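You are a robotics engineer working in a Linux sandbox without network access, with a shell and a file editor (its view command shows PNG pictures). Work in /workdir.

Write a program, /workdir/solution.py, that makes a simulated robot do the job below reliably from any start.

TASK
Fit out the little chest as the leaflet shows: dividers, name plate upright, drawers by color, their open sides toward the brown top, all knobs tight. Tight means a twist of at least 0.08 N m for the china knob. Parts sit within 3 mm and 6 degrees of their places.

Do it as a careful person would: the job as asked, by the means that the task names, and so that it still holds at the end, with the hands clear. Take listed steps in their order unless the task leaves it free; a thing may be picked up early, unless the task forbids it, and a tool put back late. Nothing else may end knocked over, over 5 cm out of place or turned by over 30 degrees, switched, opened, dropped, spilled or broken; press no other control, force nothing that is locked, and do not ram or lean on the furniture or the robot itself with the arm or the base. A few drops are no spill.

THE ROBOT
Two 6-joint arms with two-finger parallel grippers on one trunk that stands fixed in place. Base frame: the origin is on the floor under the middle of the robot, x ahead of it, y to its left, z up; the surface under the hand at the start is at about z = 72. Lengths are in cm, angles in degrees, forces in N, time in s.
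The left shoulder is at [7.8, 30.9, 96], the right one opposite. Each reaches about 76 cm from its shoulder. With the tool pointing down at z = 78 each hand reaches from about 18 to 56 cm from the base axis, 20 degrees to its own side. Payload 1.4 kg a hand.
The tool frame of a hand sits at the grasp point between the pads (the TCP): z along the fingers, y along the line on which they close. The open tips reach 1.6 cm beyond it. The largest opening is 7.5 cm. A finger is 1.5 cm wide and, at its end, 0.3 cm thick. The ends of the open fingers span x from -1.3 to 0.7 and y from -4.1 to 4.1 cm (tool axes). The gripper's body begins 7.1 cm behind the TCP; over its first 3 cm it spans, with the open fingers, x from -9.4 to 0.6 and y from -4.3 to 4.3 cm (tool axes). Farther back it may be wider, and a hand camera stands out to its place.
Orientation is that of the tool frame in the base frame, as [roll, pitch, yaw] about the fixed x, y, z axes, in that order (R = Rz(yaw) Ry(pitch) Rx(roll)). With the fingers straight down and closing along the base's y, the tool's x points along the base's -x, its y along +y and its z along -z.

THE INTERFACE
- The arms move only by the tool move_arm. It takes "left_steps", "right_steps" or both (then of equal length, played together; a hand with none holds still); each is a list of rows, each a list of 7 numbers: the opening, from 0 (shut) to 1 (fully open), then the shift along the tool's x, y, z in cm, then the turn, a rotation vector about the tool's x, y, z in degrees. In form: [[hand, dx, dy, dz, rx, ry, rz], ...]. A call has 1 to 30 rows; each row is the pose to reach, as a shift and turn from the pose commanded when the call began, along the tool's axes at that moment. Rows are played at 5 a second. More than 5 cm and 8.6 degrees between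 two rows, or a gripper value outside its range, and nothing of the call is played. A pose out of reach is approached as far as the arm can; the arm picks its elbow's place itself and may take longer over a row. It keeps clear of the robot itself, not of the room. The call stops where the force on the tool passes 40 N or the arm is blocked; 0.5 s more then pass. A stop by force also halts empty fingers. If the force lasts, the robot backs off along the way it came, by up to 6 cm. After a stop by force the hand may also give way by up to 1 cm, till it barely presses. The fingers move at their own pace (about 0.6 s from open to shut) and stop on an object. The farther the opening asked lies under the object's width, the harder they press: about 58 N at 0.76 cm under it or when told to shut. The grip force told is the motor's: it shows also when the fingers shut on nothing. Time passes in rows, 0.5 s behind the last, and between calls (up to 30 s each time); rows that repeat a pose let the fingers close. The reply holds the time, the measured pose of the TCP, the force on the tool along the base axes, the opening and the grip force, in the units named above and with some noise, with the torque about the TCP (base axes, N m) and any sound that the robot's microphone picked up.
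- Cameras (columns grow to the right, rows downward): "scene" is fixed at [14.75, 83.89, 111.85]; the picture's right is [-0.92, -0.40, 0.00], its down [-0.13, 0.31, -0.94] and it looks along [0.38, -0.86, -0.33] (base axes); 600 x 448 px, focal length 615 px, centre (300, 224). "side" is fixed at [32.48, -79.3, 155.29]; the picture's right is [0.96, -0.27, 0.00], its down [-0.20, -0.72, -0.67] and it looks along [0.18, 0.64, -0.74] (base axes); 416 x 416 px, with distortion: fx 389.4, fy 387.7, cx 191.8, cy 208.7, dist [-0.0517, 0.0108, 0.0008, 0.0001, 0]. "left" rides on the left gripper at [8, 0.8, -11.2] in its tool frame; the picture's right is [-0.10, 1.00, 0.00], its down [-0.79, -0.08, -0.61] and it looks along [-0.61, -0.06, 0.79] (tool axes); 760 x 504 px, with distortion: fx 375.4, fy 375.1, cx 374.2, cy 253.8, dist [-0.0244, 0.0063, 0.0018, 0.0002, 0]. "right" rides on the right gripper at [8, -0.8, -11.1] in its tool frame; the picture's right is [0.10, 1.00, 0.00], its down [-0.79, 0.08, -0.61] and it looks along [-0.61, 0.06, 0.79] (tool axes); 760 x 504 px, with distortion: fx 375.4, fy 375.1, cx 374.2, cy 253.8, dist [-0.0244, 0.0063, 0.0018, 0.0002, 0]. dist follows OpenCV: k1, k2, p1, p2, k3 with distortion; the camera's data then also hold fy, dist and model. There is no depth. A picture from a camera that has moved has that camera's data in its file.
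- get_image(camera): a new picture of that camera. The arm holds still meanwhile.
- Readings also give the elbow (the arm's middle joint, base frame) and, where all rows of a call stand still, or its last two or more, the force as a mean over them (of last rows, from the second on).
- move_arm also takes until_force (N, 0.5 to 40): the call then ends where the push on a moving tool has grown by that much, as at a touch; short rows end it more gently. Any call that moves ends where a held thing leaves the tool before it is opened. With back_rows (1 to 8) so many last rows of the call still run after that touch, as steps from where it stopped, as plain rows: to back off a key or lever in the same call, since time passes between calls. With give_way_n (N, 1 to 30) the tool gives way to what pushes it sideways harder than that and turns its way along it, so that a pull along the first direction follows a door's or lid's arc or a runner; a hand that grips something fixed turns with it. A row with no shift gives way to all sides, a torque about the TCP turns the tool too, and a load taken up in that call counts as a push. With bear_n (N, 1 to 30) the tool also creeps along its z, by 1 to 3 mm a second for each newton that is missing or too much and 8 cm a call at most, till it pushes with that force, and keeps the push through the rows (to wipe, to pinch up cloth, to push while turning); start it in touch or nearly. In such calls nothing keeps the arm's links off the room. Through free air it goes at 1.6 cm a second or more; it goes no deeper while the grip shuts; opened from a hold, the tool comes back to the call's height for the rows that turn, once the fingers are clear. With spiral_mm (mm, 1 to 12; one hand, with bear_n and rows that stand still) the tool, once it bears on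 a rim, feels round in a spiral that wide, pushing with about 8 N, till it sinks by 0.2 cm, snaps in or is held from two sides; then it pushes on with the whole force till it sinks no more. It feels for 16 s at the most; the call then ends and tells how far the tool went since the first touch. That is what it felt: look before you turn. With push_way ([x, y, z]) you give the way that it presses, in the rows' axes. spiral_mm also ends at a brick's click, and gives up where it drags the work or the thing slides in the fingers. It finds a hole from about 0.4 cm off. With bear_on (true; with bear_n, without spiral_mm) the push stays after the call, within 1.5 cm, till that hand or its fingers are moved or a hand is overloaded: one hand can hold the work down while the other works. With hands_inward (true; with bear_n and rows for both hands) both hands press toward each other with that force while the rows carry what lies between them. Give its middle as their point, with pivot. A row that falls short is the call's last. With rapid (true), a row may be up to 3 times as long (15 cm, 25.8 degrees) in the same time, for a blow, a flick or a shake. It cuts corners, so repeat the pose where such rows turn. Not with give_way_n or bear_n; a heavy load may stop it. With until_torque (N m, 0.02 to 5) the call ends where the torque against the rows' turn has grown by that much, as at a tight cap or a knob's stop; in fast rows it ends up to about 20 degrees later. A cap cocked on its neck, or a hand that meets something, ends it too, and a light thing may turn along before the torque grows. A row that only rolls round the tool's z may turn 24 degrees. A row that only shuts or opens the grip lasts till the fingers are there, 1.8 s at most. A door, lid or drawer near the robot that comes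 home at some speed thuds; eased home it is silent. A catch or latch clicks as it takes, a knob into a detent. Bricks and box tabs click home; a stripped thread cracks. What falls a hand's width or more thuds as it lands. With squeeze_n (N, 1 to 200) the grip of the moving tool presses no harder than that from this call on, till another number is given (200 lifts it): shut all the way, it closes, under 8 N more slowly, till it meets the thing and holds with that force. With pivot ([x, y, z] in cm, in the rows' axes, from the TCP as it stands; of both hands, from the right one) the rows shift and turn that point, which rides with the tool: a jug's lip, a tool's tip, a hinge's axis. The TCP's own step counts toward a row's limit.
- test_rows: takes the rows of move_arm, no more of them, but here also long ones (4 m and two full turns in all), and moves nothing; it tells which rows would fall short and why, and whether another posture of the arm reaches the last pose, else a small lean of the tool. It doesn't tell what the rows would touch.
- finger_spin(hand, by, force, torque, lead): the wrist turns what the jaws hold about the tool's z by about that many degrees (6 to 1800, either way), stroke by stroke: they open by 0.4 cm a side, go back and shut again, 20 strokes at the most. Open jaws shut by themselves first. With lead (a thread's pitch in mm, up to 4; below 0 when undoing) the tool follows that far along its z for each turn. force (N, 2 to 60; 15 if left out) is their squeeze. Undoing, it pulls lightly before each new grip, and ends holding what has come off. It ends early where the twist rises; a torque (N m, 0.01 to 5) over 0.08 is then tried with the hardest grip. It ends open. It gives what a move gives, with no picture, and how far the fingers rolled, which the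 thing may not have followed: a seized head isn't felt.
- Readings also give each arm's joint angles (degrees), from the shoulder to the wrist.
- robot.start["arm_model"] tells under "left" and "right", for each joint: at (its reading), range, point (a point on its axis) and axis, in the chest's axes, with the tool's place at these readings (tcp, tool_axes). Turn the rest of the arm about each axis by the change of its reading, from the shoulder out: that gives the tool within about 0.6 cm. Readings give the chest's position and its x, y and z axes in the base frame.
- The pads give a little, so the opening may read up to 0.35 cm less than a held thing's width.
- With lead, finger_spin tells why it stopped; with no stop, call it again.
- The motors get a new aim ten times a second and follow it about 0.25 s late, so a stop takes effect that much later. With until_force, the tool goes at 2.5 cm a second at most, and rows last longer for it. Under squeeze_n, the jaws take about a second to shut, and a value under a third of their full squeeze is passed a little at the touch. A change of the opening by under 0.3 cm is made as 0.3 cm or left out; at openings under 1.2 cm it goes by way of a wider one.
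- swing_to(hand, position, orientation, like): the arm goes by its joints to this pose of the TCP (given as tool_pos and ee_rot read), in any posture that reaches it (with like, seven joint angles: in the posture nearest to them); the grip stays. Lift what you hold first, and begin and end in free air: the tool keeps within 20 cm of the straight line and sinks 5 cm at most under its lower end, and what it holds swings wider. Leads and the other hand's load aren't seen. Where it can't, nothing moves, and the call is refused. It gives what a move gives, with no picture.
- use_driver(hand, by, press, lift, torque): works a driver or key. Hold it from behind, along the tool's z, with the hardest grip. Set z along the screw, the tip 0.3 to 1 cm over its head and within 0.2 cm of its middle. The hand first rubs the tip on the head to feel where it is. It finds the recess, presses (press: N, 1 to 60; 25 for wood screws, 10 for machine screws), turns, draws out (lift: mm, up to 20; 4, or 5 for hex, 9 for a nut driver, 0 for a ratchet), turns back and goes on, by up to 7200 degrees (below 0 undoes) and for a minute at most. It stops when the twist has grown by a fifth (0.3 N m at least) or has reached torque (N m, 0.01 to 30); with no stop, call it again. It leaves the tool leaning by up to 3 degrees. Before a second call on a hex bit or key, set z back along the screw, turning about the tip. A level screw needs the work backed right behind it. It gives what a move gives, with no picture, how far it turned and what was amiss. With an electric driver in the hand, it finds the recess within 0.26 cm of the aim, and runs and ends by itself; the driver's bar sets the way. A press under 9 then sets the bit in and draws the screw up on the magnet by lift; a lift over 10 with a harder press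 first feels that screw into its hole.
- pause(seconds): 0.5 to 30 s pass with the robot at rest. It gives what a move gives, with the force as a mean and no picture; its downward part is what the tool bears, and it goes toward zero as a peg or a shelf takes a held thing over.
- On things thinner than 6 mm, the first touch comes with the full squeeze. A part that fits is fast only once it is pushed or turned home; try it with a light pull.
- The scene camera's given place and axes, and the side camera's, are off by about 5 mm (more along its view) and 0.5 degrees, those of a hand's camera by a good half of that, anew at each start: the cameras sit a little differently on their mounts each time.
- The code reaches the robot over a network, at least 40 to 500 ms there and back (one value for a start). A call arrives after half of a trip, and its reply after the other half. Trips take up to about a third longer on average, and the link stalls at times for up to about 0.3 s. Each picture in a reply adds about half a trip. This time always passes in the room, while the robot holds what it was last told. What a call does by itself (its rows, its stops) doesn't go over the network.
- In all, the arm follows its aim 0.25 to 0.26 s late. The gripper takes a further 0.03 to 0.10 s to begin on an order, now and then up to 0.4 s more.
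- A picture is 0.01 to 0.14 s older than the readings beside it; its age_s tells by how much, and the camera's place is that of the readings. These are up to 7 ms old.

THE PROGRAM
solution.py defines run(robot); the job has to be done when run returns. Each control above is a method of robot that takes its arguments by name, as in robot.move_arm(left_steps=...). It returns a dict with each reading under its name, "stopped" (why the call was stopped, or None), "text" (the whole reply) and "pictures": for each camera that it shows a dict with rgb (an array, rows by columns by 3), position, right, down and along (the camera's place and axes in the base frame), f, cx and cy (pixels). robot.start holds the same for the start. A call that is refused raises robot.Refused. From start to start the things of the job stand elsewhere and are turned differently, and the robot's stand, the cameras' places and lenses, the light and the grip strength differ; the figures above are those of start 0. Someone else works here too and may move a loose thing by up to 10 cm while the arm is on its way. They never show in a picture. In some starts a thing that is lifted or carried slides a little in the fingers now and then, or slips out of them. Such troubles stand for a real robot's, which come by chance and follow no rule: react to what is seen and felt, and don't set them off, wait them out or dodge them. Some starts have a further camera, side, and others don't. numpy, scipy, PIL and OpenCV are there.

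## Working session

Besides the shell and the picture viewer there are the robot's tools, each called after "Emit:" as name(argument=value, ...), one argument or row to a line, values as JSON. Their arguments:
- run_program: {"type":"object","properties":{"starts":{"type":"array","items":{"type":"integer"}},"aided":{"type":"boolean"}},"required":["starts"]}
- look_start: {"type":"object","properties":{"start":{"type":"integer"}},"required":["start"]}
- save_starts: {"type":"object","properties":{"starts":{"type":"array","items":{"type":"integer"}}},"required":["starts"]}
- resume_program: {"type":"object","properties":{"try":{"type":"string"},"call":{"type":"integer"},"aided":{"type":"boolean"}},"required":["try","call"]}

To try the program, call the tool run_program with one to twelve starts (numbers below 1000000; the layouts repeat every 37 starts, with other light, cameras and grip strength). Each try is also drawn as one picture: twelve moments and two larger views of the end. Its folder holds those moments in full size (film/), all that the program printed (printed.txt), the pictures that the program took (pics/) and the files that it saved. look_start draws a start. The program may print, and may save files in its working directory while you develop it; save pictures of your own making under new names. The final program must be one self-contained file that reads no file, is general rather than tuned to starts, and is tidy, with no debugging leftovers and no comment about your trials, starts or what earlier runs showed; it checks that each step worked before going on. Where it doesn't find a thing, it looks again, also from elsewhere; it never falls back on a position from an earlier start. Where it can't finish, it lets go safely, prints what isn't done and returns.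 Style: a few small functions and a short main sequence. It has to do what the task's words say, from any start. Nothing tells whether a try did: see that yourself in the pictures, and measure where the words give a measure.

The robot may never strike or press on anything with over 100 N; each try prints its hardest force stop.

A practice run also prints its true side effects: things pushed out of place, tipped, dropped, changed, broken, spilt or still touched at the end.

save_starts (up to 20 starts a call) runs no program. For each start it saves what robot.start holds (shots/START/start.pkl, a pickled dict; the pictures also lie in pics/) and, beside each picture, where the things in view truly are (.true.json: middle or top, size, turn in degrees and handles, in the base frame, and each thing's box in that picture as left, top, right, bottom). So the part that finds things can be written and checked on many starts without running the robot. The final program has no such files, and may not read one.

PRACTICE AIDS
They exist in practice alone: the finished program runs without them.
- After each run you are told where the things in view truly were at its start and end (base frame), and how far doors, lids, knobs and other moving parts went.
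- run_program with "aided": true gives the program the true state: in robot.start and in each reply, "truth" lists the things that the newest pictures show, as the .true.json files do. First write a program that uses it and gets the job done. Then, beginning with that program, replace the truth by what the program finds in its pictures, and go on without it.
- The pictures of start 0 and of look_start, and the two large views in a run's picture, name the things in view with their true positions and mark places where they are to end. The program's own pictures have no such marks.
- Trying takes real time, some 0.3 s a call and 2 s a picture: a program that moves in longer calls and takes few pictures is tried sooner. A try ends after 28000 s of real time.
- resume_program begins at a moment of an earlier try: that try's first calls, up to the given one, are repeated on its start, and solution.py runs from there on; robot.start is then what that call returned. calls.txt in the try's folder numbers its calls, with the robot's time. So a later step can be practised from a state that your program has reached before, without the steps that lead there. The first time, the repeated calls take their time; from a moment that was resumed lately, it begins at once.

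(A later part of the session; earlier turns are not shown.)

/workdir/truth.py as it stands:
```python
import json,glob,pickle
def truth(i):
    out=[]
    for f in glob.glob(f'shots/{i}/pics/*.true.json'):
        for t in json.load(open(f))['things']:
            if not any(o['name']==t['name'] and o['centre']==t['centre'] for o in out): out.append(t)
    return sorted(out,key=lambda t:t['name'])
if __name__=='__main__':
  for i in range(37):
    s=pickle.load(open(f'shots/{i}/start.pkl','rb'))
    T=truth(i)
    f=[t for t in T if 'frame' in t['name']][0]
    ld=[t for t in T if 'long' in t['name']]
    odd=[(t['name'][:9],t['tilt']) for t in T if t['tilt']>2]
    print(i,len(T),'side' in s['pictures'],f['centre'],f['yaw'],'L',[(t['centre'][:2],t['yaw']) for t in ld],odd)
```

```bash
cd /workdir/runs/004_start26; ls . pics film; cut -c1-260 printed.txt; cat calls.txt | head -8 | cut -c1-300
```

```text
.:
calls.txt
film
film.png
pics
printed.txt
solution.py

film:
00_0s.png
01_7s.png
02_14s.png
03_14s.png
04_21s.png
05_29s.png
06_36s.png
07_41s.png
08_48s.png
09_48s.png
10_55s.png
11_56s.png

pics:
000_left.json
000_left.png
000_right.json
000_right.png
000_scene.json
000_scene.png
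000_side.json
000_side.png
003_right.json
003_right.png
006_right.json
006_right.png
008_right.json
008_right.png
010_right.json
010_right.png
013_right.json
013_right.png
015_right.json
015_right.png
017_right.json
017_right.png
020_right.json
020_right.png
022_right.json
022_right.png
024_right.json
024_right.png
027_right.json
027_right.png
029_right.json
029_right.png
032_right.json
032_right.png
034_right.json
034_right.png
037_right.json
037_right.png
039_right.json
039_right.png
043_left.json
043_left.png
045_left.json
045_left.png
048_left.json
048_left.png
/workdir/runs/004_start26 ['.link', 'solution.py', 'printed.txt', 'pics'] True 2 ['Refused', 'start']
go [ 30.  40. 100.] err [-0.54 -0.13 -0.02] [0.6 0.4 0.4] None [] [-19.2, 5.4, 0.0, 94.5, 80.2, 90.7, -18.7] 1.24
time: 2.3
left_tool_pos: [29.46, 39.87, 99.98]
left_ee_rot: [179.4, -0.4, -179.6]
left_force: [-1.6, -1.3, -1.4]
left_torque: [0.07, 0.01, 0.07]
left_finger_gap: 7.5
left_grip_force: 0.0
left_joint angles: [-19.2, 5.4, 0.0, 94.5, 80.2, 90.7, -18.7]
left_elbow: [10.29, 31.5, 122.3]
right_tool_pos: [31.68, -10.2, 98.26]
right_ee_rot: [179.8, 0.0, -179.7]
right_force: [0.9, -0.1, 0.4]
right_torque: [0.0, -0.02, -0.01]
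right_finger_gap: 7.5
right_grip_force: 0.1
right_joint angles: [33.3, 19.5, 0.0, 81.1, 79.3, 89.8, 33.0]
right_elbow: [15.0, -24.11, 120.91]
left joints allow a turn about the tool's z of: [100.0, -140.0]
chest position: [0.01, -0.01, 96.01]
chest axes: [[1.0, 0.0, 0.0], [0.0, 1.0, 0.0], [0.0, 0.0, 1.0]]
dict_keys(['stopped', 'text', 'time', 'left_tool_pos', 'left_ee_rot', 'left_force', 'left_torque', 'left_finger_gap', 'left_grip_force', 'left_joint angles', 'left_elbow', 'right_tool_pos', 'right_ee_rot', 'right_force', 'right_torque', 'right_finger_gap', 'ri
go [ 42.   0. 100.] err [-0.21 -0.01  0.65] [ 0.78 -0.01 -0.12] None [] [47.7, 19.7, 0.0, 82.3, 43.7, 121.2, 38.3] 1.2
0.7423722743988037
go [52. -8. 98.] err [-0.58 -0.41 -0.26] [-0.5   0.4  -0.49] None [] [30.6, 24.4, 0.0, 83.2, 32.4, 111.6, 22.9] 1.16
0.6795938014984131
go [52.  4. 98.] err [-0.1  -0.21  0.4 ] [ 0.42 -0.2   0.43] None [] [42.1, 45.6, 0.0, 47.4, 49.8, 117.9, 32.4] 1.06
0.6571784019470215
go [52. 14. 98.] err [-0.01 -6.77  0.8 ] [ 0.98 -0.91  0.3 ] None [] [44.8, 60.2, 0.0, 19.4, 63.7, 119.7, 34.9] 0.73
0.6538960933685303
go [52. -8. 88.] err [-0.15 -6.92 -0.61] [-0.52  1.1  -0.21] None [] [22.9, 23.7, 0.0, 112.3, -2.4, 107.5, 15.3] 1.46
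0.7110438346862793
go [52.  4. 88.] err [-0.25 -6.9   0.12] [ 0.32 -0.    0.38] None [] [37.0, 33.9, 0.0, 94.1, 8.0, 117.0, 25.7] 1.01
0.6211309432983398
go [52. 14. 88.] err [-0.17 -6.76  0.19] [0.39 0.2  0.36] None [] [45.9, 49.9, 0.0, 65.4, 24.9, 122.8, 33.5] 0.93
0.6640570163726807
go [42.  4. 98.] err [ 2.22 -4.33 -1.93] [  0.47 -13.7   -0.14] None [] [37.4, 55.9, 0.0, 25.1, 87.7, 97.9, 36.8] 1.16
0.7210705280303955
go [38.  8. 90.] err [ 4.13 -4.43 -2.78] [  0.82 -12.5    0.29] None [] [42.2, 53.3, 0.0, 50.7, 66.1, 97.7, 41.2] 0.89
0.6215827465057373
go [34.  8. 84.] err [ 5.32 -4.4  -4.32] [  0.14 -11.7    0.41] None [] [44.4, 52.4, 0.0, 69.7, 49.4, 98.0, 43.4] 0.78
0.6637158393859863
go [36.  8. 88.] err [ 4.64 -4.42 -3.66] [  0.51 -12.53  -0.69] None [] [49.1, 54.7, 0.0, 55.8, 60.8, 99.1, -20.9] 1.65
0.7340142726898193
go [36.  8. 88.] err [ 4.35 -4.36 -4.38] [ -0.67 -12.09   0.55] None [] [42.8, 48.8, 0.0, 67.1, 55.6, 98.6, 61.6] 1.84
0.6477057933807373
go [ 46. -14.  88.] err [ 4.22 -4.31 -1.61] [ -0.52 -12.7   -0.25] None [] [14.8, 43.0, 0.0, 70.9, 53.9, 93.8, 14.6] 1.46
0.6789393424987793
go [ 42. -28.  86.] err [ 4.68 -4.42 -2.81] [ -0.52 -11.5   -0.25] None [] [-3.1, 34.9, 0.0, 92.3, 41.3, 89.9, -2.8] 1.0
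0.6231169700622559
go [ 42. -28.  86.] err [ 4.66 -4.18 -2.81] [ -0.08 -11.73   0.39] None [] [-9.2, 30.6, 0.0, 100.8, 37.0, 88.2, 60.6] 1.63
0.684863805770874
go [ 30. -36.  80.] err [ 6.59 -4.29 -4.78] [ -0.15 -12.3   -0.51] None [] [-18.1, 29.9, 0.0, 123.5, 14.8, 86.4, -17.3] 1.65
0.617631196975708
taken
[{'name': 'little chest frame', 'centre': [33.4, 7.1, 74.9], 'size': [20.8, 16.8, 5.8], 'yaw': 6.0, 'tilt': 0, 'foot_top_z': [72.0, 77.8]}, {'name': 'long divider', 'centre': [47.7, -21.5, 75.1], 'size': [17.7, 0.5, 4.4], 'yaw': -90.0, 'tilt': 0, 'foot_top_z':
go [ 30. -30. 100.] err [ 1.91 -4.27 -5.65] [  0.61 -12.2    0.16] None [] [-9.5, -3.1, 0.0, 115.0, 56.1, 87.4, -9.3] 1.17
go [40. 36. 92.] err [-0.59  0.24  0.04] [ 0.5  0.1 -0.1] None [] [-9.1, 25.6, 0.0, 86.7, 67.7, 90.5, -9.2] 1.02
go [36. 36. 84.] err [-0.21 -0.05 -0.25] [0.5 0.4 0.2] None [] [-9.6, 24.3, 0.0, 108.8, 47.3, 90.6, -9.5] 0.76
go [36. 36. 86.] err [ 0.08  0.08 -0.18] [0.1 0.3 0.6] None [] [-3.1, 13.2, 0.0, 118.6, 48.4, 90.1, -92.5] 1.77
1 2.3 s move_arm
2 4.6 s move_arm
3 4.9 s get_image
4 7.1 s move_arm
5 7.4 s get_image
6 9.4 s move_arm
7 9.7 s get_image
8 11.0 s move_arm
```

```bash
cd /workdir; cat > mont.py <<'E'
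import sys,cv2,numpy as np
def mont(files,out='v/m.png',cols=3,scale=0.85,rot=False,crop=None):
    ims=[]
    for f in files:
        im=cv2.imread(f) if isinstance(f,str) else f
        if crop: im=im[crop[1]:crop[3],crop[0]:crop[2]]
        if rot: im=im[::-1,::-1]
        im=cv2.resize(im,None,fx=scale,fy=scale,interpolation=cv2.INTER_CUBIC if scale>1 else cv2.INTER_AREA)
        if isinstance(f,str): cv2.putText(im,f.split('/')[-1][:-4],(4,16),0,0.55,(0,255,255),1,cv2.LINE_AA)
        ims.append(im)
    h=max(i.shape[0] for i in ims); w=max(i.shape[1] for i in ims)
    cols=min(cols,len(ims)); rows=-(-len(ims)//cols)
    M=np.zeros((rows*h,cols*w,3),np.uint8)
    for k,i in enumerate(ims): M[k//cols*h:k//cols*h+i.shape[0],k%cols*w:k%cols*w+i.shape[1]]=i
    cv2.imwrite('/workdir/'+out,M)
if __name__=='__main__':
    mont(sys.argv[3:],cols=int(sys.argv[1]),scale=float(sys.argv[2]))
E
python3 -c "
from mont import *
d='runs/004_start26/pics/'
mont([d+f'{k:03d}_right.png' for k in (3,6,8,13,15,17)],rot=True)
"
```

```text
(no output)
```

View /workdir/v/m.png

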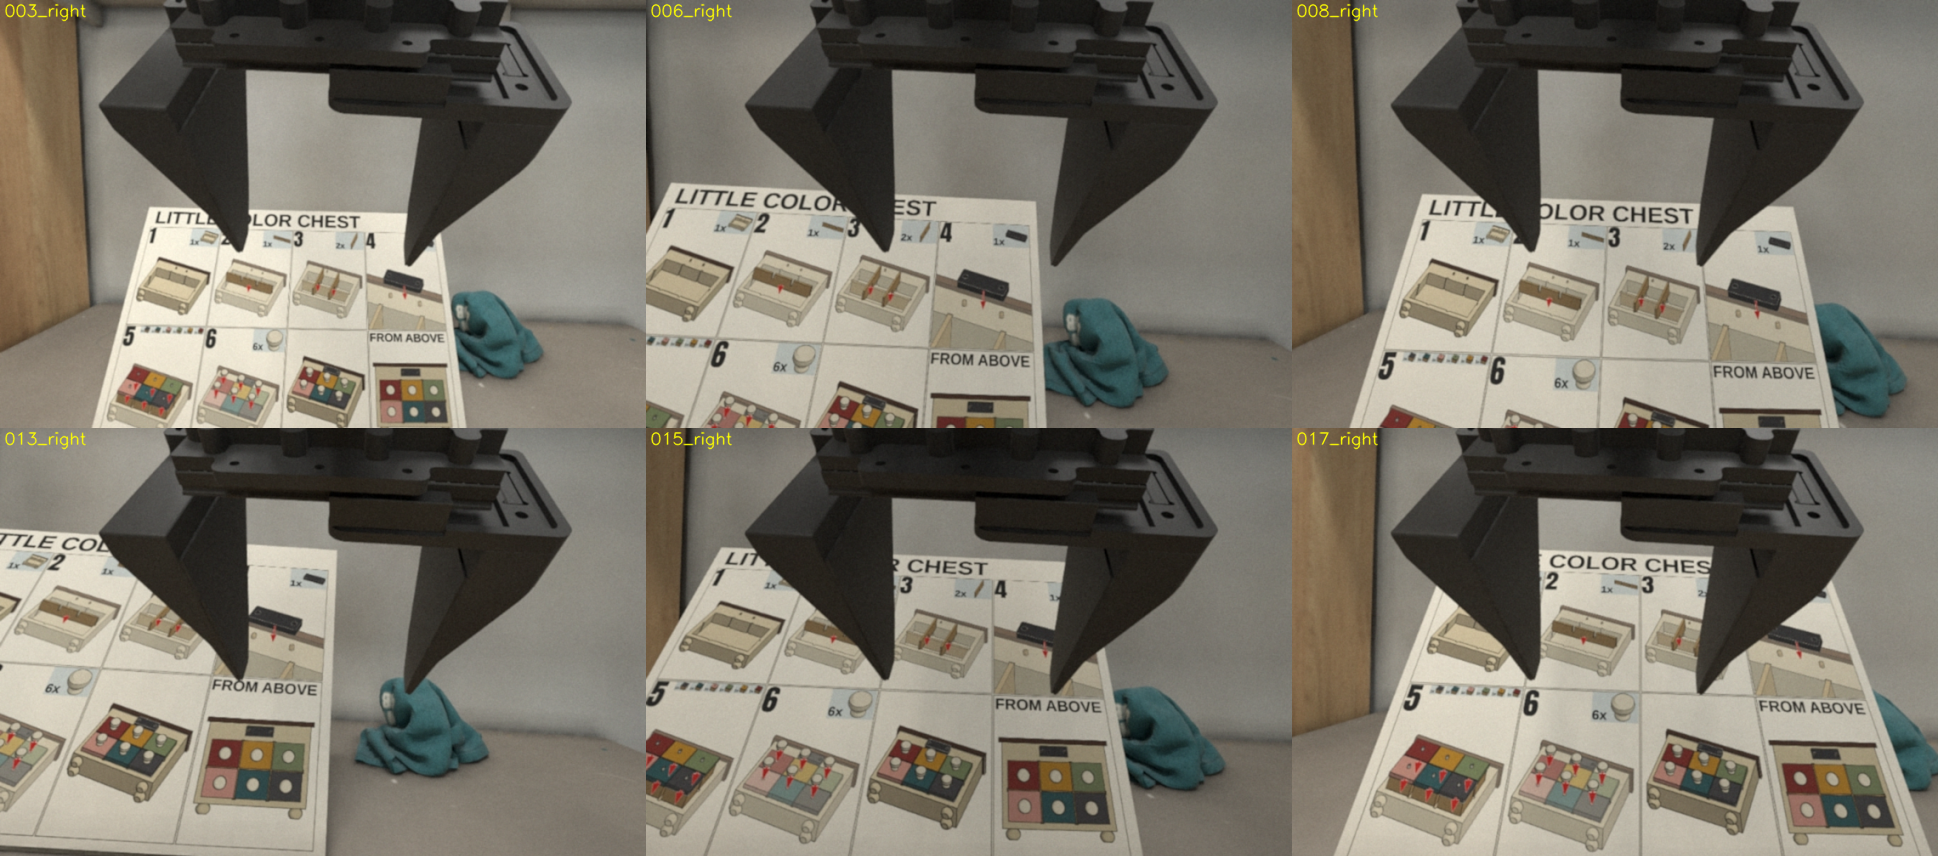

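```bash
cd /workdir; python3 -c "
from mont import *
d='runs/004_start26/pics/'
mont([d+f'{k:03d}_right.png' for k in (20,22,24,27,29,32)],rot=True)
mont([d+f'{k:03d}_right.png' for k in (34,37,39)]+[d+f'{k:03d}_left.png' for k in (43,45,48)],rot=True,out='v/m2.png')
"
```

```text
(no output)
```

View /workdir/v/m.png

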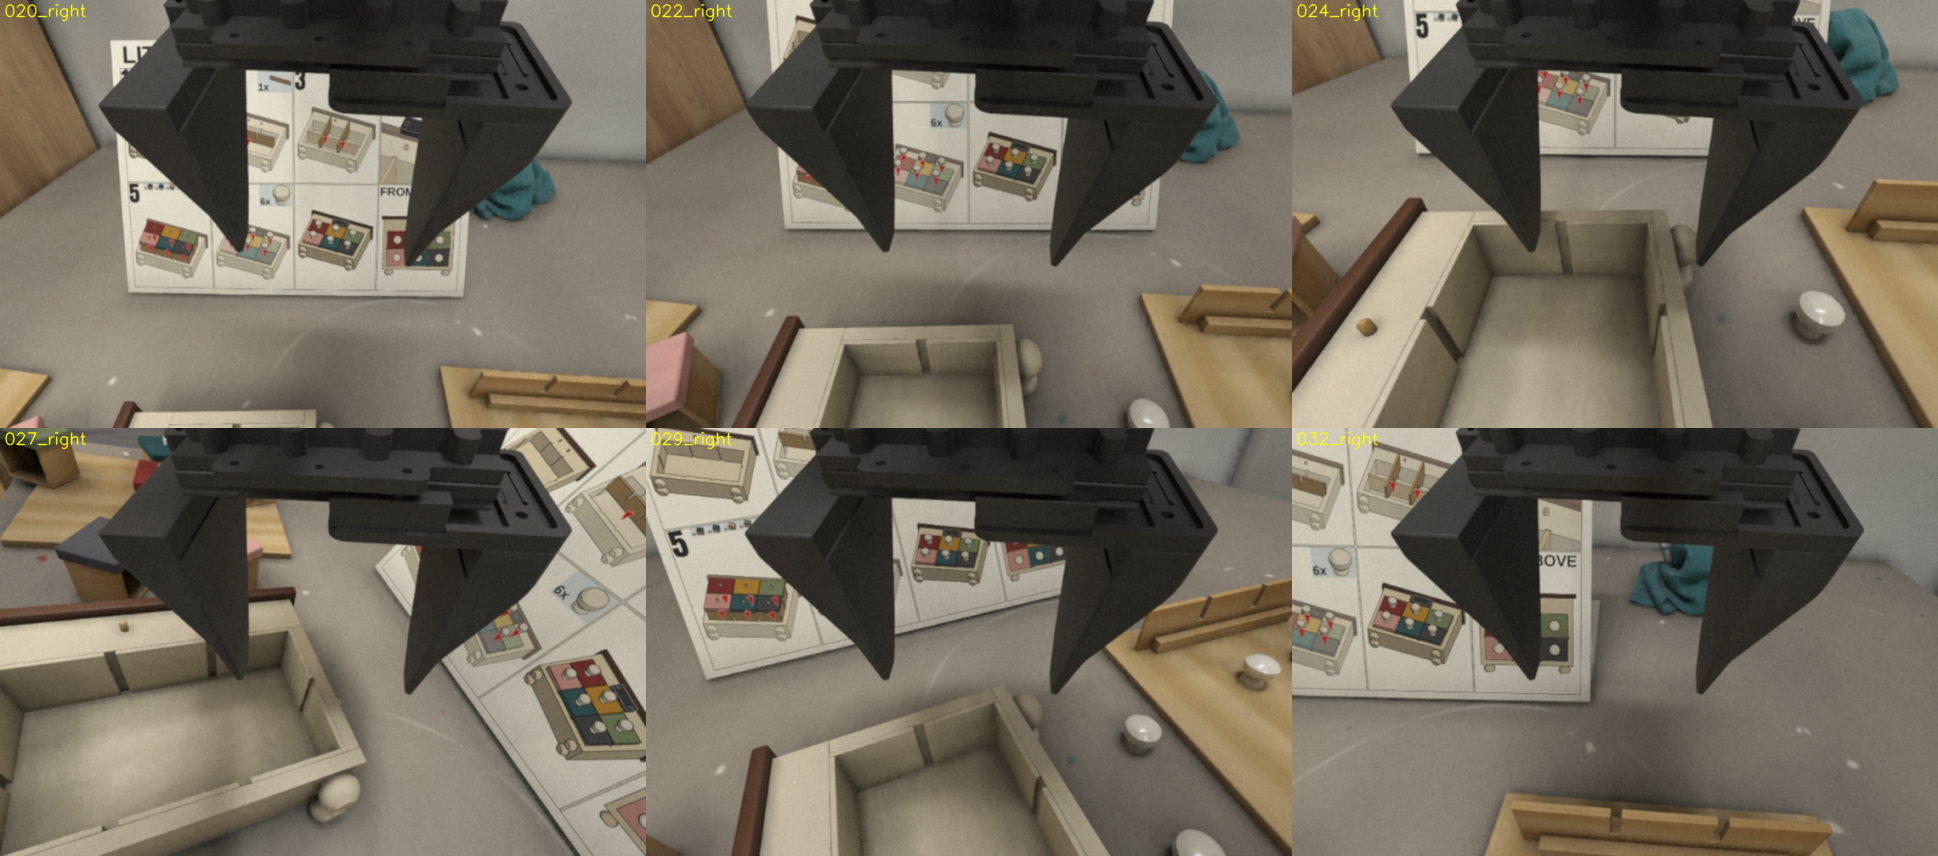

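View /workdir/v/m2.png

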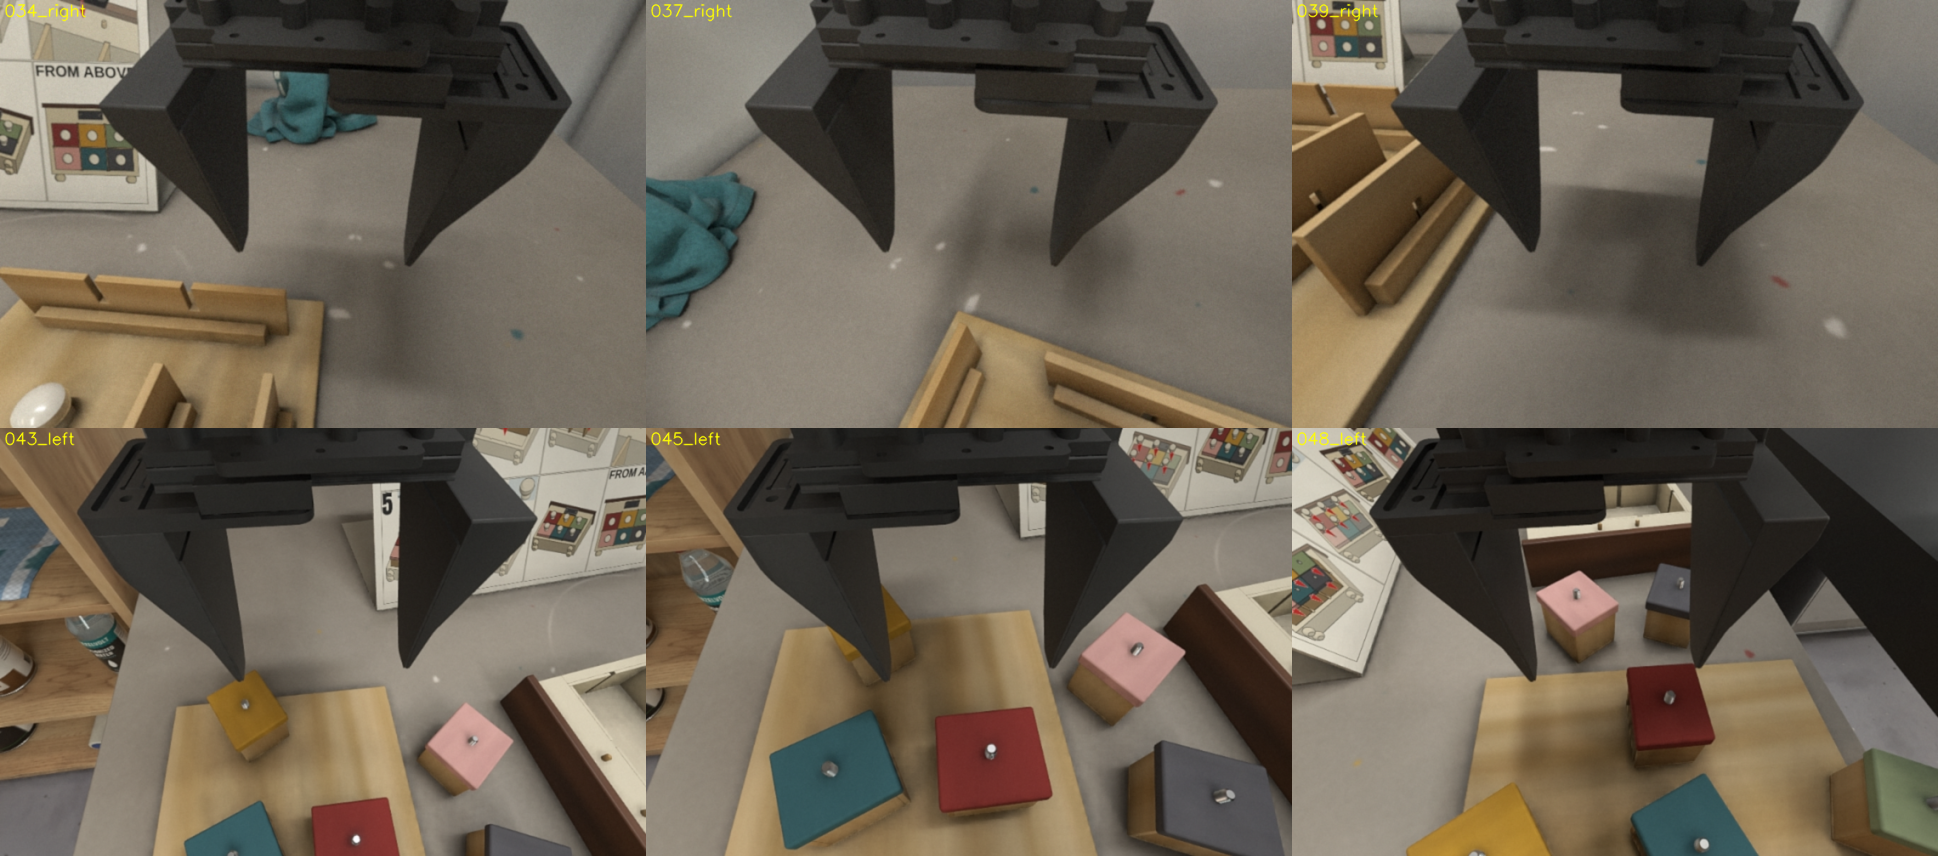

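```bash
cd /workdir; cat > kin.py <<'E'
import numpy as np, pickle, time
from scipy.spatial.transform import Rotation as Rot
J6=[0,1,3,4,5,6]
def rot(v):
    v=np.asarray(v,float); a=np.linalg.norm(v)
    if a<1e-12: return np.eye(3)
    x,y,z=v/a; K=np.array([[0,-z,y],[z,0,-x],[-y,x,0]])
    return np.eye(3)+np.sin(a)*K+(1-np.cos(a))*K@K
def rotvec(R): return Rot.from_matrix(R).as_rotvec()
def mk(R=np.eye(3),p=(0,0,0)):
    T=np.eye(4); T[:3,:3]=R; T[:3,3]=p; return T
inv=np.linalg.inv
def pose(r,h): return mk(Rot.from_euler('xyz',r[h+'_ee_rot'],degrees=True).as_matrix(),r[h+'_tool_pos'])
def down(p,yaw=0,pitch=0,roll=0):
    return mk(Rot.from_euler('xyz',[roll,-pitch,yaw],degrees=True).as_matrix()@np.diag([-1,1,-1.]),p)
class Kin:
    def __init__(s,start,h):
        m=start['arm_model'][h]
        s.q0=np.radians(m['at'])[J6]; s.lim=np.radians(m['range'])[J6]
        s.p=np.array(m['point'])[J6]+[0,0,96]; s.a=np.array(m['axis'])[J6]; s.a/=np.linalg.norm(s.a,axis=1)[:,None]
        s.T0=mk(Rot.from_matrix(np.array(m['tool_axes']).T).as_matrix(),np.array(m['tcp'])+[0,0,96])
    def fk(s,q,jac=False):
        T=np.eye(4); A=[];P=[]
        for a,p,d in zip(s.a,s.p,q-s.q0):
            A.append(T[:3,:3]@a); P.append(T[:3,:3]@p+T[:3,3])
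            R=rot(a*d); T=T@mk(R,p-R@p)
        T=T@s.T0
        if not jac: return T
        A=np.array(A);P=np.array(P)
        return T,np.vstack([np.cross(A,T[:3,3]-P).T,A.T])
    def ik(s,T,q):
        q=q.copy()
        for _ in range(40):
            F,J=s.fk(q,True); e=np.r_[T[:3,3]-F[:3,3],rotvec(T[:3,:3]@F[:3,:3].T)]
            if abs(e).max()<1e-6: break
            d=np.linalg.solve(J.T@J+1e-6*np.eye(6),J.T@e); q+=d/max(1,abs(d).max()/.3)
        return q
class A:
    def __init__(s,robot,h,log):
        s.robot=robot; s.h=h; s.r=robot.start; s.k=Kin(s.r,h); s.cmd=pose(s.r,h); s.g=1; s.log=log
    def q(s): return np.radians(s.r[s.h+'_joint angles'])[J6]
    def note(s,tag):
        s.log.append(dict(tag=tag,h=s.h,cmd=s.cmd.copy(),r={k:v for k,v in s.r.items() if k!='pictures'}))
    def path(s,Ts,tag='',**k):
        rows=[]
        for T in Ts:
            D=inv(s.cmd)@T; rows.append([float(v) for v in [s.g,*D[:3,3],*np.degrees(rotvec(D[:3,:3]))]])
        s.r=s.robot.move_arm(**{s.h+'_steps':rows},**k); s.cmd=Ts[-1]; s.note(tag)
    def go(s,T,tag='go',hold=0,**k):
        D=inv(s.cmd)@T; rv=rotvec(D[:3,:3])
        n=int(max(np.linalg.norm(D[:3,3])/3,np.degrees(np.linalg.norm(rv))/7))+1
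        s.path([s.cmd@mk(rot(rv*(i+1)/n),D[:3,3]*(i+1)/n) for i in range(n)]+[T]*hold,tag,**k)
    def swing(s,T):
        s.r=s.robot.swing_to(hand=s.h,position=T[:3,3].tolist(),orientation=Rot.from_matrix(T[:3,:3]).as_euler('xyz',degrees=True).tolist()); s.cmd=T; s.note('swing')
    def pic(s):
        r=s.robot.get_image(camera=s.h); s.log.append(dict(tag='pic',h=s.h,cmd=s.cmd.copy(),r={k:v for k,v in s.r.items() if k!='pictures'},pic=r['pictures'][s.h],truth=r.get('truth')))
        return r
E
cat kin.py > solution.py; cat >> solution.py <<'E'
def run(robot):
    log=[]
    R=A(robot,'right',log); L=A(robot,'left',log)
    for a,other,s in ((R,L,-1),(L,R,1)):
        other.go(down([28,-s*42,96]))
        a.swing(down([34,s*20,90])); print(a.r['text'])
        for P in ([34,7,84],[52,s*25,84]):
            a.go(down(P)); q0=a.k.ik(a.cmd,a.q())
            for d in list(np.arange(0,1.61,.2))+list(np.arange(1.4,-1.61,-.2))+list(np.arange(-1.4,.01,.2)):
                a.path([a.k.fk(q0+np.radians(d)*np.array([1,1,-1,1,1,1]))],'sweep')
            a.r=robot.pause(seconds=2); a.note('pause')
            for d in (2,-2,2,-2):
                a.path([a.k.fk(q0+np.radians(d)*np.array([1,1,-1,1,1,1]))],'big')
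                a.r=robot.pause(seconds=1); a.note('pause')
        a.go(down([33,s*10,92]))
    print(robot.test_rows(left_steps=[[1,0,0,0,0,0,0],[1,-60,0,0,0,0,0]]))
    pickle.dump((robot.start['arm_model'],log),open('log.pkl','wb'))
E
```

```text
(no output)
```

Emit:
run_program(
  starts=[26,11],
)

```text
start 26: the program ran to its end; ended at 217 s after 179 calls; force stops 0; side effects: none; picture: runs/005_start26/film.png
truly, at the start (base frame, cm): little chest frame middle [33.4, 7.1, 74.9], turned 6.0 degrees; long divider middle [47.7, -21.5, 75.1], turned -90.0 degrees; short divider middle [38.0, -25.0, 75.1], turned 0.0 degrees; short divider middle [38.0, -30.3, 75.1], turned 0.0 degrees; name plate middle [22.0, -36.2, 72.5], turned -160.0 degrees; red mini drawer middle [32.5, 35.0, 76.0], turned -92.0 degrees; yellow mini drawer middle [43.5, 42.3, 76.0], turned -152.0 degrees; green mini drawer middle [19.2, 43.1, 76.0], turned 152.0 degrees; pink mini drawer middle [37.9, 23.9, 75.1], turned 124.0 degrees; teal mini drawer middle [32.7, 43.2, 76.0], turned -71.0 degrees; grey mini drawer middle [28.6, 23.4, 75.1], turned -115.0 degrees; china knob middle [39.8, -7.3, 73.2], turned -22.0 degrees; china knob middle [41.5, -18.8, 74.1], turned 0.0 degrees; china knob middle [32.6, -5.2, 73.2], turned -15.0 degrees; china knob middle [34.5, -18.8, 74.1], turned 0.0 degrees; china knob middle [23.7, -4.0, 73.1], turned 56.0 degrees
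truly, at the end (base frame, cm): little chest frame middle [33.4, 7.1, 74.9], turned 6.0 degrees; long divider middle [47.7, -21.5, 75.1], turned -90.0 degrees; short divider middle [38.0, -25.0, 75.1], turned 0.0 degrees; short divider middle [38.0, -30.3, 75.1], turned 0.0 degrees; name plate middle [22.0, -36.2, 72.5], turned -160.0 degrees; red mini drawer middle [32.5, 35.0, 76.0], turned -92.0 degrees; yellow mini drawer middle [43.5, 42.3, 76.0], turned -152.0 degrees; green mini drawer middle [19.2, 43.1, 76.0], turned 152.0 degrees; pink mini drawer middle [37.9, 23.9, 75.1], turned 124.0 degrees; teal mini drawer middle [32.7, 43.2, 76.0], turned -71.0 degrees; grey mini drawer middle [28.6, 23.4, 75.1], turned -115.0 degrees; china knob middle [39.8, -7.3, 73.2], turned -22.0 degrees; china knob middle [41.5, -18.8, 74.1], turned 0.0 degrees; china knob middle [32.6, -5.2, 73.2], turned -15.0 degrees; china knob middle [34.5, -18.8, 74.1], turned 0.0 degrees; china knob middle [23.7, -4.0, 73.1], turned 56.0 degrees
time: 3.6
left_tool_pos: [27.61, 41.83, 96.03]
left_ee_rot: [179.6, -0.3, -179.8]
left_force: [-1.5, -2.6, -1.7]
left_torque: [0.05, 0.04, 0.04]
left_finger_gap: 7.5
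left_grip_force: 0.1
left_joint angles: [-24.2, 3.3, 0.0, 105.8, 71.0, 90.5, -24.0]
left_elbow: [9.19, 31.4, 122.4]
right_tool_pos: [34.13, -19.87, 89.83]
right_ee_rot: [-179.8, -0.4, 179.9]
right_force: [5.8, 1.5, 0.2]
right_torque: [-0.03, 0.11, -0.11]
right_finger_gap: 7.5
right_grip_force: 0.0
right_joint angles: [17.4, 17.9, 0.0, 102.6, 59.9, 90.1, 17.5]
right_elbow: [15.71, -26.99, 121.1]
chest position: [0.01, -0.01, 96.01]
chest axes: [[1.0, 0.0, 0.0], [0.0, 1.0, 0.0], [0.0, 0.0, 1.0]]
time: 113.5
left_tool_pos: [33.75, 20.09, 90.1]
left_ee_rot: [-179.8, 0.2, 179.7]
left_force: [-4.1, 1.2, -1.0]
left_torque: [-0.03, 0.02, -0.08]
left_finger_gap: 7.5
left_grip_force: 0.1
left_joint angles: [17.1, 16.2, 0.0, 104.1, 59.4, 89.8, 16.8]
left_elbow: [14.99, 27.21, 121.4]
right_tool_pos: [27.74, -41.97, 95.79]
right_ee_rot: [-179.4, 0.1, 179.7]
right_force: [-3.2, 2.9, -2.1]
right_torque: [-0.08, -0.02, -0.06]
right_finger_gap: 7.5
right_grip_force: 0.0
right_joint angles: [-24.3, 3.3, 0.0, 106.2, 70.1, 90.6, -24.0]
right_elbow: [9.19, -31.5, 122.41]
chest position: [0.01, -0.02, 96.01]
chest axes: [[1.0, -0.0001, 0.0], [0.0001, 1.0, 0.0], [0.0, 0.0, 1.0]]
{'stopped': None, 'text': 'left hand would fall short: row 2 (row 2: joint 4 at its end (1 is at the shoulder); short by 47.0 cm and 0.0 degrees; no clear posture reaches the last pose from here)', 'left hand would fall short': 'row 2 (row 2: joint 4 at its end (1 is at the shoulder); short by 47.0 cm and 0.0 degrees; no clear posture reaches the last pose from here)', 'pictures': {}}

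start 11: the program ran to its end; ended at 198 s after 179 calls; force stops 0; side effects: none; picture: runs/005_start11/film.png
truly, at the start (base frame, cm): little chest frame middle [30.9, 8.5, 74.9], turned -21.0 degrees; long divider middle [47.7, -21.5, 75.1], turned -90.0 degrees; short divider middle [38.0, -25.0, 75.1], turned 0.0 degrees; short divider middle [38.0, -30.3, 75.1], turned 0.0 degrees; name plate middle [22.9, -28.8, 73.4], turned 83.0 degrees; red mini drawer middle [37.0, 34.6, 76.0], turned -99.0 degrees; yellow mini drawer middle [49.8, 44.9, 76.0], turned 59.0 degrees; green mini drawer middle [24.4, 44.2, 76.0], turned 170.0 degrees; pink mini drawer middle [46.6, 27.9, 76.0], turned -102.0 degrees; teal mini drawer middle [37.6, 42.6, 76.0], turned -68.0 degrees; grey mini drawer middle [20.7, 29.8, 75.6], turned 139.0 degrees; china knob middle [41.3, -7.0, 73.2], turned 177.0 degrees; china knob middle [41.5, -18.8, 74.1], turned 0.0 degrees; china knob middle [31.1, -7.4, 73.2], turned 1.0 degrees; china knob middle [34.5, -18.8, 74.1], turned 0.0 degrees; china knob middle [24.9, -7.5, 73.2], turned -155.0 degrees
truly, at the end (base frame, cm): little chest frame middle [30.9, 8.5, 74.9], turned -21.0 degrees; long divider middle [47.7, -21.5, 75.1], turned -90.0 degrees; short divider middle [38.0, -25.0, 75.1], turned 0.0 degrees; short divider middle [38.0, -30.3, 75.1], turned 0.0 degrees; name plate middle [22.9, -28.8, 73.4], turned 83.0 degrees; red mini drawer middle [37.0, 34.6, 76.0], turned -99.0 degrees; yellow mini drawer middle [49.8, 44.9, 76.0], turned 59.0 degrees; green mini drawer middle [24.4, 44.2, 76.0], turned 170.0 degrees; pink mini drawer middle [46.6, 27.9, 76.0], turned -102.0 degrees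; teal mini drawer middle [37.6, 42.6, 76.0], turned -68.0 degrees; grey mini drawer middle [20.7, 29.8, 75.6], turned 139.0 degrees; china knob middle [41.3, -7.0, 73.2], turned 177.0 degrees; china knob middle [41.5, -18.8, 74.1], turned 0.0 degrees; china knob middle [31.1, -7.4, 73.2], turned 1.0 degrees; china knob middle [34.5, -18.8, 74.1], turned 0.0 degrees; china knob middle [24.9, -7.5, 73.2], turned -155.0 degrees
time: 3.1
left_tool_pos: [27.72, 42.0, 96.06]
left_ee_rot: [-179.9, -0.4, -179.6]
left_force: [-0.7, -0.2, -0.8]
left_torque: [0.03, 0.06, 0.02]
left_finger_gap: 7.49
left_grip_force: 0.0
left_joint angles: [-24.7, 3.9, 0.0, 105.0, 71.5, 90.1, -24.3]
left_elbow: [9.5, 31.6, 122.3]
right_tool_pos: [34.14, -19.88, 89.88]
right_ee_rot: [-179.9, -0.3, 179.8]
right_force: [5.0, 2.3, 1.3]
right_torque: [-0.04, 0.05, -0.06]
right_finger_gap: 7.49
right_grip_force: 0.0
right_joint angles: [17.3, 17.7, 0.0, 102.7, 59.8, 90.0, 17.5]
right_elbow: [15.61, -27.0, 121.1]
chest position: [-0.01, -0.0, 96.0]
chest axes: [[1.0, -0.0001, 0.0], [0.0001, 1.0, 0.0], [0.0, 0.0, 1.0]]
time: 103.2
left_tool_pos: [33.8, 20.01, 90.17]
left_ee_rot: [-179.4, 0.0, 179.9]
left_force: [-2.4, 2.2, 1.0]
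left_torque: [-0.02, 0.06, -0.1]
left_finger_gap: 7.49
left_grip_force: 0.0
left_joint angles: [17.0, 16.4, 0.0, 103.8, 59.6, 89.5, 16.9]
left_elbow: [15.01, 27.21, 121.3]
right_tool_pos: [27.68, -41.65, 95.94]
right_ee_rot: [-179.7, 0.0, 179.8]
right_force: [-2.8, 2.4, -1.1]
right_torque: [0.0, -0.06, -0.04]
right_finger_gap: 7.49
right_grip_force: 0.1
right_joint angles: [-24.0, 3.1, 0.0, 106.1, 70.7, 90.2, -23.8]
right_elbow: [9.1, -31.39, 122.42]
chest position: [-0.01, -0.01, 96.0]
chest axes: [[1.0, -0.0001, 0.0], [0.0001, 1.0, 0.0], [0.0, 0.0, 1.0]]
{'stopped': None, 'text': 'left hand would fall short: row 2 (row 2: joint 4 at its end (1 is at the shoulder); short by 47.0 cm and 0.0 degrees; no clear posture reaches the last pose from here)', 'left hand would fall short': 'row 2 (row 2: joint 4 at its end (1 is at the shoulder); short by 47.0 cm and 0.0 degrees; no clear posture reaches the last pose from here)', 'pictures': {}}
```

```bash
cd /workdir; cat > an1.py <<'E'
from kin import *
import sys
np.set_printoptions(precision=2,suppress=True,linewidth=200)
am,log=pickle.load(open(sys.argv[1]+'/log.pkl','rb'))
K={h:Kin({'arm_model':am},h) for h in am}
n=0
for e in log:
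    h=e['h']; r=e['r']; q=np.radians(r[h+'_joint angles'])[J6]
    if h!=sys.argv[2]: continue
    qc=K[h].ik(e['cmd'],q); P=pose(r,h); F=K[h].fk(q)
    n+=1
    if n<int(sys.argv[3]) or n>int(sys.argv[4]): continue
    print(e['tag'][:5].ljust(5),r['time'],'q',np.degrees(q),'q-qc',np.degrees(q-qc),'perr',P[:3,3]-e['cmd'][:3,3],'fk',F[:3,3]-P[:3,3])
E
python3 an1.py runs/005_start26 right 0 46
```

```text
swing 3.6 q [ 17.4  17.9 102.6  59.9  90.1  17.5] q-qc [ 0.26  0.85 -0.73  0.29  0.1   0.35] perr [ 0.13  0.13 -0.17] fk [0.01 0.05 0.03]
go    6.4 q [48.5 55.3 54.3 69.7 89.6 48.3] q-qc [-0.29 -1.43  1.69 -0.95 -0.4  -0.49] perr [ 0.02 -0.18  0.41] fk [0.02 0.01 0.01]
sweep 7.4 q [48.5 55.3 54.3 69.7 89.6 48.3] q-qc [-0.29 -1.43  1.69 -0.95 -0.4  -0.49] perr [ 0.03 -0.16  0.42] fk [ 0.01 -0.01  0.  ]
sweep 8.4 q [48.6 55.3 54.3 69.6 89.6 48.4] q-qc [-0.39 -1.63  1.89 -1.25 -0.6  -0.59] perr [ 0.11 -0.18  0.5 ] fk [ 0.    0.05 -0.  ]
sweep 9.4 q [48.9 55.9 53.7 70.  89.9 48.6] q-qc [-0.29 -1.23  1.49 -1.05 -0.5  -0.59] perr [ 0.11 -0.08  0.39] fk [-0.02 -0.01 -0.04]
sweep 10.4 q [49.1 56.4 52.8 70.6 90.1 49.1] q-qc [-0.29 -0.93  0.79 -0.65 -0.5  -0.29] perr [ 0.19 -0.03  0.38] fk [-0.05  0.04  0.02]
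sweep 11.4 q [49.4 56.7 52.5 70.8 90.5 49.3] q-qc [-0.19 -0.83  0.69 -0.65 -0.3  -0.29] perr [0.15 0.05 0.37] fk [-0.01 -0.   -0.01]
sweep 12.5 q [49.5 56.7 52.5 70.8 90.5 49.4] q-qc [-0.29 -1.03  0.89 -0.85 -0.5  -0.39] perr [0.17 0.05 0.43] fk [0.01 0.   0.01]
sweep 13.5 q [49.7 57.3 51.6 71.7 90.5 49.5] q-qc [-0.29 -0.63  0.19 -0.15 -0.7  -0.49] perr [0.1  0.04 0.44] fk [ 0.01 -0.    0.01]
sweep 14.6 q [49.9 57.3 51.6 71.6 90.8 49.6] q-qc [-0.29 -0.83  0.39 -0.45 -0.6  -0.59] perr [0.15 0.03 0.48] fk [0.02 0.05 0.03]
sweep 15.6 q [50.2 57.3 51.7 71.6 91.  50.2] q-qc [-0.19 -1.03  0.69 -0.65 -0.6  -0.19] perr [0.11 0.11 0.52] fk [-0.01  0.03  0.01]
sweep 16.6 q [50.2 57.4 51.6 71.8 91.1 50.1] q-qc [ 0.01 -0.73  0.39 -0.25 -0.3  -0.09] perr [-0.03  0.12  0.41] fk [0.   0.   0.01]
sweep 17.8 q [50.  57.3 51.9 71.4 91.  50.1] q-qc [ 0.01 -0.63  0.49 -0.45 -0.2   0.11] perr [-0.01  0.13  0.28] fk [ 0.02 -0.    0.01]
sweep 18.8 q [50.  57.4 51.9 71.5 91.1 50.1] q-qc [ 0.21 -0.33  0.29 -0.15  0.1   0.31] perr [-0.16  0.09  0.13] fk [0.05 0.02 0.  ]
sweep 19.8 q [49.8 57.3 52.2 71.1 90.9 50. ] q-qc [ 0.21 -0.23  0.39 -0.35  0.1   0.41] perr [-0.11  0.16 -0.01] fk [ 0.   -0.03  0.01]
sweep 20.8 q [49.6 57.4 52.1 71.2 90.9 49.8] q-qc [ 0.21  0.07  0.09 -0.05  0.3   0.41] perr [-0.07  0.04 -0.08] fk [-0.03  0.01 -0.03]
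sweep 21.8 q [49.4 57.3 52.1 71.1 90.8 49.7] q-qc [ 0.21  0.17 -0.11  0.05  0.4   0.51] perr [-0.07  0.02 -0.14] fk [0.02 0.04 0.04]
sweep 22.8 q [49.4 57.4 52.1 71.2 90.9 49.6] q-qc [ 0.41  0.47 -0.31  0.35  0.7   0.61] perr [-0.16  0.03 -0.21] fk [-0.02  0.   -0.05]
sweep 23.9 q [49.  57.3 52.1 71.  90.5 48.9] q-qc [ 0.21  0.57 -0.51  0.35  0.5   0.11] perr [-0.04 -0.03 -0.28] fk [-0.01  0.02  0.03]
sweep 25.0 q [48.8 57.2 52.9 70.4 90.1 48.9] q-qc [ 0.21  0.67  0.09 -0.05  0.3   0.31] perr [-0.23 -0.06 -0.61] fk [0.05 0.01 0.04]
sweep 26.1 q [48.7 57.3 52.9 70.5 90.2 48.9] q-qc [ 0.31  0.97 -0.11  0.25  0.6   0.51] perr [-0.24 -0.07 -0.67] fk [ 0.   -0.05 -0.06]
sweep 27.1 q [48.5 57.  53.2 70.1 90.  48.8] q-qc [ 0.31  0.87 -0.01  0.05  0.6   0.61] perr [-0.14 -0.06 -0.68] fk [-0.06 -0.01 -0.02]
sweep 28.2 q [48.3 57.  53.1 70.1 89.9 48.5] q-qc [ 0.31  1.07 -0.31  0.25  0.7   0.51] perr [-0.17 -0.09 -0.73] fk [-0.    0.01 -0.01]
sweep 29.2 q [48.1 56.8 53.2 69.9 89.7 48.1] q-qc [ 0.31  1.07 -0.41  0.25  0.7   0.31] perr [-0.16 -0.03 -0.67] fk [ 0.01 -0.02 -0.02]
sweep 30.2 q [47.9 56.8 53.2 70.  89.5 48. ] q-qc [ 0.31  1.27 -0.61  0.55  0.7   0.41] perr [-0.17 -0.12 -0.79] fk [-0.02  0.02  0.04]
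sweep 31.2 q [47.6 56.4 53.7 69.5 89.  47.8] q-qc [ 0.21  1.07 -0.31  0.25  0.4   0.41] perr [-0.14 -0.09 -0.75] fk [-0.03  0.01  0.04]
sweep 32.2 q [47.4 56.4 53.6 69.6 89.  47.6] q-qc [ 0.21  1.27 -0.61  0.55  0.6   0.41] perr [-0.15 -0.13 -0.78] fk [0.01 0.   0.03]
sweep 33.3 q [47.4 56.3 54.  69.4 89.  47.7] q-qc [ 0.01  0.97 -0.01  0.15  0.4   0.31] perr [-0.1  -0.2  -0.71] fk [ 0.   -0.04 -0.05]
sweep 34.3 q [47.6 56.3 53.7 69.9 89.1 47.7] q-qc [ 0.01  0.77 -0.11  0.45  0.3   0.11] perr [-0.13 -0.28 -0.58] fk [-0.01  0.02  0.04]
sweep 35.3 q [47.6 56.3 53.8 69.8 89.1 47.7] q-qc [-0.19  0.57  0.19  0.15  0.1  -0.09] perr [-0.06 -0.28 -0.49] fk [ 0.02 -0.03 -0.02]
sweep 36.3 q [47.8 56.3 53.6 70.  89.1 47.8] q-qc [-0.19  0.37  0.19  0.15 -0.1  -0.19] perr [-0.07 -0.27 -0.43] fk [0.01 0.01 0.08]
sweep 37.3 q [48.  56.3 53.6 69.9 89.1 47.9] q-qc [-0.19  0.17  0.39 -0.15 -0.3  -0.29] perr [-0.   -0.21 -0.27] fk [-0.05  0.04 -0.  ]
sweep 38.3 q [48.4 56.3 53.3 70.1 89.5 48.1] q-qc [ 0.01 -0.03  0.29 -0.15 -0.1  -0.29] perr [-0.04 -0.06 -0.11] fk [-0.03  0.01  0.02]
sweep 39.4 q [48.4 56.3 53.4 70.  89.4 48.1] q-qc [-0.19 -0.23  0.59 -0.45 -0.4  -0.49] perr [ 0.07 -0.1  -0.02] fk [-0.06  0.02 -0.03]
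sweep 40.4 q [48.6 56.3 53.3 70.2 89.5 48.5] q-qc [-0.19 -0.43  0.69 -0.45 -0.5  -0.29] perr [ 0.01 -0.06  0.05] fk [-0.03  0.01  0.02]
pause 43.2 q [48.6 56.3 53.3 70.2 89.5 48.6] q-qc [-0.19 -0.43  0.69 -0.45 -0.5  -0.19] perr [-0.01 -0.03  0.06] fk [-0.01 -0.01  0.01]
big   44.2 q [50.7 57.8 51.4 72.1 91.3 50.6] q-qc [-0.09 -0.93  0.79 -0.55 -0.7  -0.19] perr [-0.06  0.1   0.41] fk [0.   0.03 0.02]
pause 46.0 q [50.7 57.8 51.4 72.1 91.3 50.5] q-qc [-0.09 -0.93  0.79 -0.55 -0.7  -0.29] perr [-0.07  0.11  0.43] fk [ 0.01  0.01 -0.  ]
big   47.0 q [47.2 56.6 53.9 69.2 88.3 47.4] q-qc [ 0.41  1.87 -0.71  0.55  0.3   0.61] perr [-0.41 -0.01 -1.13] fk [ 0.01  0.   -0.03]
pause 48.8 q [47.1 56.3 54.  69.2 88.4 47.3] q-qc [ 0.31  1.57 -0.61  0.55  0.4   0.51] perr [-0.31 -0.1  -0.94] fk [ 0.01  0.03 -0.03]
big   50.0 q [50.8 57.9 51.  72.3 91.7 50.7] q-qc [ 0.01 -0.83  0.39 -0.35 -0.3  -0.09] perr [0.03 0.21 0.48] fk [-0.01 -0.04  0.01]
pause 51.9 q [50.9 58.1 50.9 72.2 91.7 50.7] q-qc [ 0.11 -0.63  0.29 -0.45 -0.3  -0.09] perr [-0.03  0.23  0.38] fk [ 0.01  0.02 -0.01]
big   52.9 q [47.2 56.  54.6 68.9 88.7 47.6] q-qc [ 0.41  1.27 -0.01  0.25  0.7   0.81] perr [-0.37 -0.13 -1.02] fk [0.01 0.   0.01]
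pause 54.7 q [47.1 56.1 54.6 68.9 88.8 47.6] q-qc [ 0.31  1.37 -0.01  0.25  0.8   0.81] perr [-0.3  -0.2  -1.04] fk [ 0.01 -0.01 -0.05]
go    57.9 q [ 5.7 61.1 43.2 75.3 89.6  6.1] q-qc [ 0.04 -1.43  1.63 -0.59 -0.4   0.44] perr [-0.15  0.18  0.44] fk [-0.01 -0.01  0.03]
sweep 58.9 q [ 5.8 61.1 43.3 75.1 89.8  6.1] q-qc [ 0.14 -1.43  1.73 -0.79 -0.2   0.44] perr [-0.12  0.17  0.38] fk [-0.    0.03  0.03]
```

```bash
cd /workdir; cat kin.py > solution.py; cat >> solution.py <<'E'
def ok(a,T):
    q=a.k.ik(T,a.q()); F=a.k.fk(q)
    return np.linalg.norm(F[:3,3]-T[:3,3])<.01 and (q>a.k.lim[:,0]+.1).all() and (q<a.k.lim[:,1]-.1).all() and q[2]>.4
def views(a,c,n,rng,d0,d1):
    k=0
    while k<n:
        T=down([0,0,0],rng.uniform(-130,130),rng.uniform(-30,10),rng.uniform(-10,10))
        d=rng.uniform(d0,d1)
        T[:3,3]=c-T[:3,:3]@(np.array([8,0,-11.2])+d*np.array([-np.sin(.36),0,np.cos(.36)]))
        if T[2,3]<84 or T[0,3]<22 or T[0,3]>50 or not ok(a,T): continue
        q0=a.k.ik(a.cmd,a.q()); q1=a.k.ik(T,q0); m=int(max(np.degrees(abs(q1-q0).max())/5,np.linalg.norm(T[:3,3]-a.cmd[:3,3])/3))+2
        Ts=[a.k.fk(q0+(q1-q0)*(i+1)/m) for i in range(m)]
        if m>30 or min(t[2,3] for t in Ts)<83: continue
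        try: a.path(Ts,'view')
        except a.robot.Refused as e: print(e); continue
        a.pic(); k+=1
def run(robot):
    log=[]; rng=np.random.default_rng(1)
    R=A(robot,'right',log); L=A(robot,'left',log)
    tr={t['name']:np.array(t['centre']) for t in robot.start['truth']}
    for a,other,s in ((R,L,-1),(L,R,1)):
        other.go(down([24,-s*48,96]))
        a.swing(down([34,s*20,92]))
        views(a,tr['little chest frame'],20,rng,22,38)
        if s<0:
            views(a,tr['short divider']+[2,3,0],8,rng,22,30)
            views(a,tr['name plate'],4,rng,22,26)
        else:
            views(a,tr['red mini drawer'],10,rng,20,28)
        a.go(down([36,s*10,92]))
        a.swing(down([42,s*2,88])); q0=a.k.ik(a.cmd,a.q())
        db=np.radians([.3,1.2,.8,.5,.6,.5])
        for name,seq in (('none',[]),('fast',[(-1)**i*4*(1-i/16) for i in range(16)]),('slow',[(-1)**(i//2)*2.2*(1-(i//2)/10) for i in range(20)]),('short',[(-1)**(i//2)*v for i,v in enumerate([2,2,1.5,1.5,1.1,1.1,.8,.8])])):
            for t in range(6):
                a.path([a.k.fk(q0+np.radians(rng.uniform(-1.5,1.5,6)))]*2,'rand')
                a.path([a.k.fk(q0+db*v*np.array([1,1,-1,1,1,1])) for v in seq+[0]],'d'+name)
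        a.go(down([33,s*10,92]))
    pickle.dump((robot.start['arm_model'],log),open('log.pkl','wb'))
E
```

```text
(no output)
```

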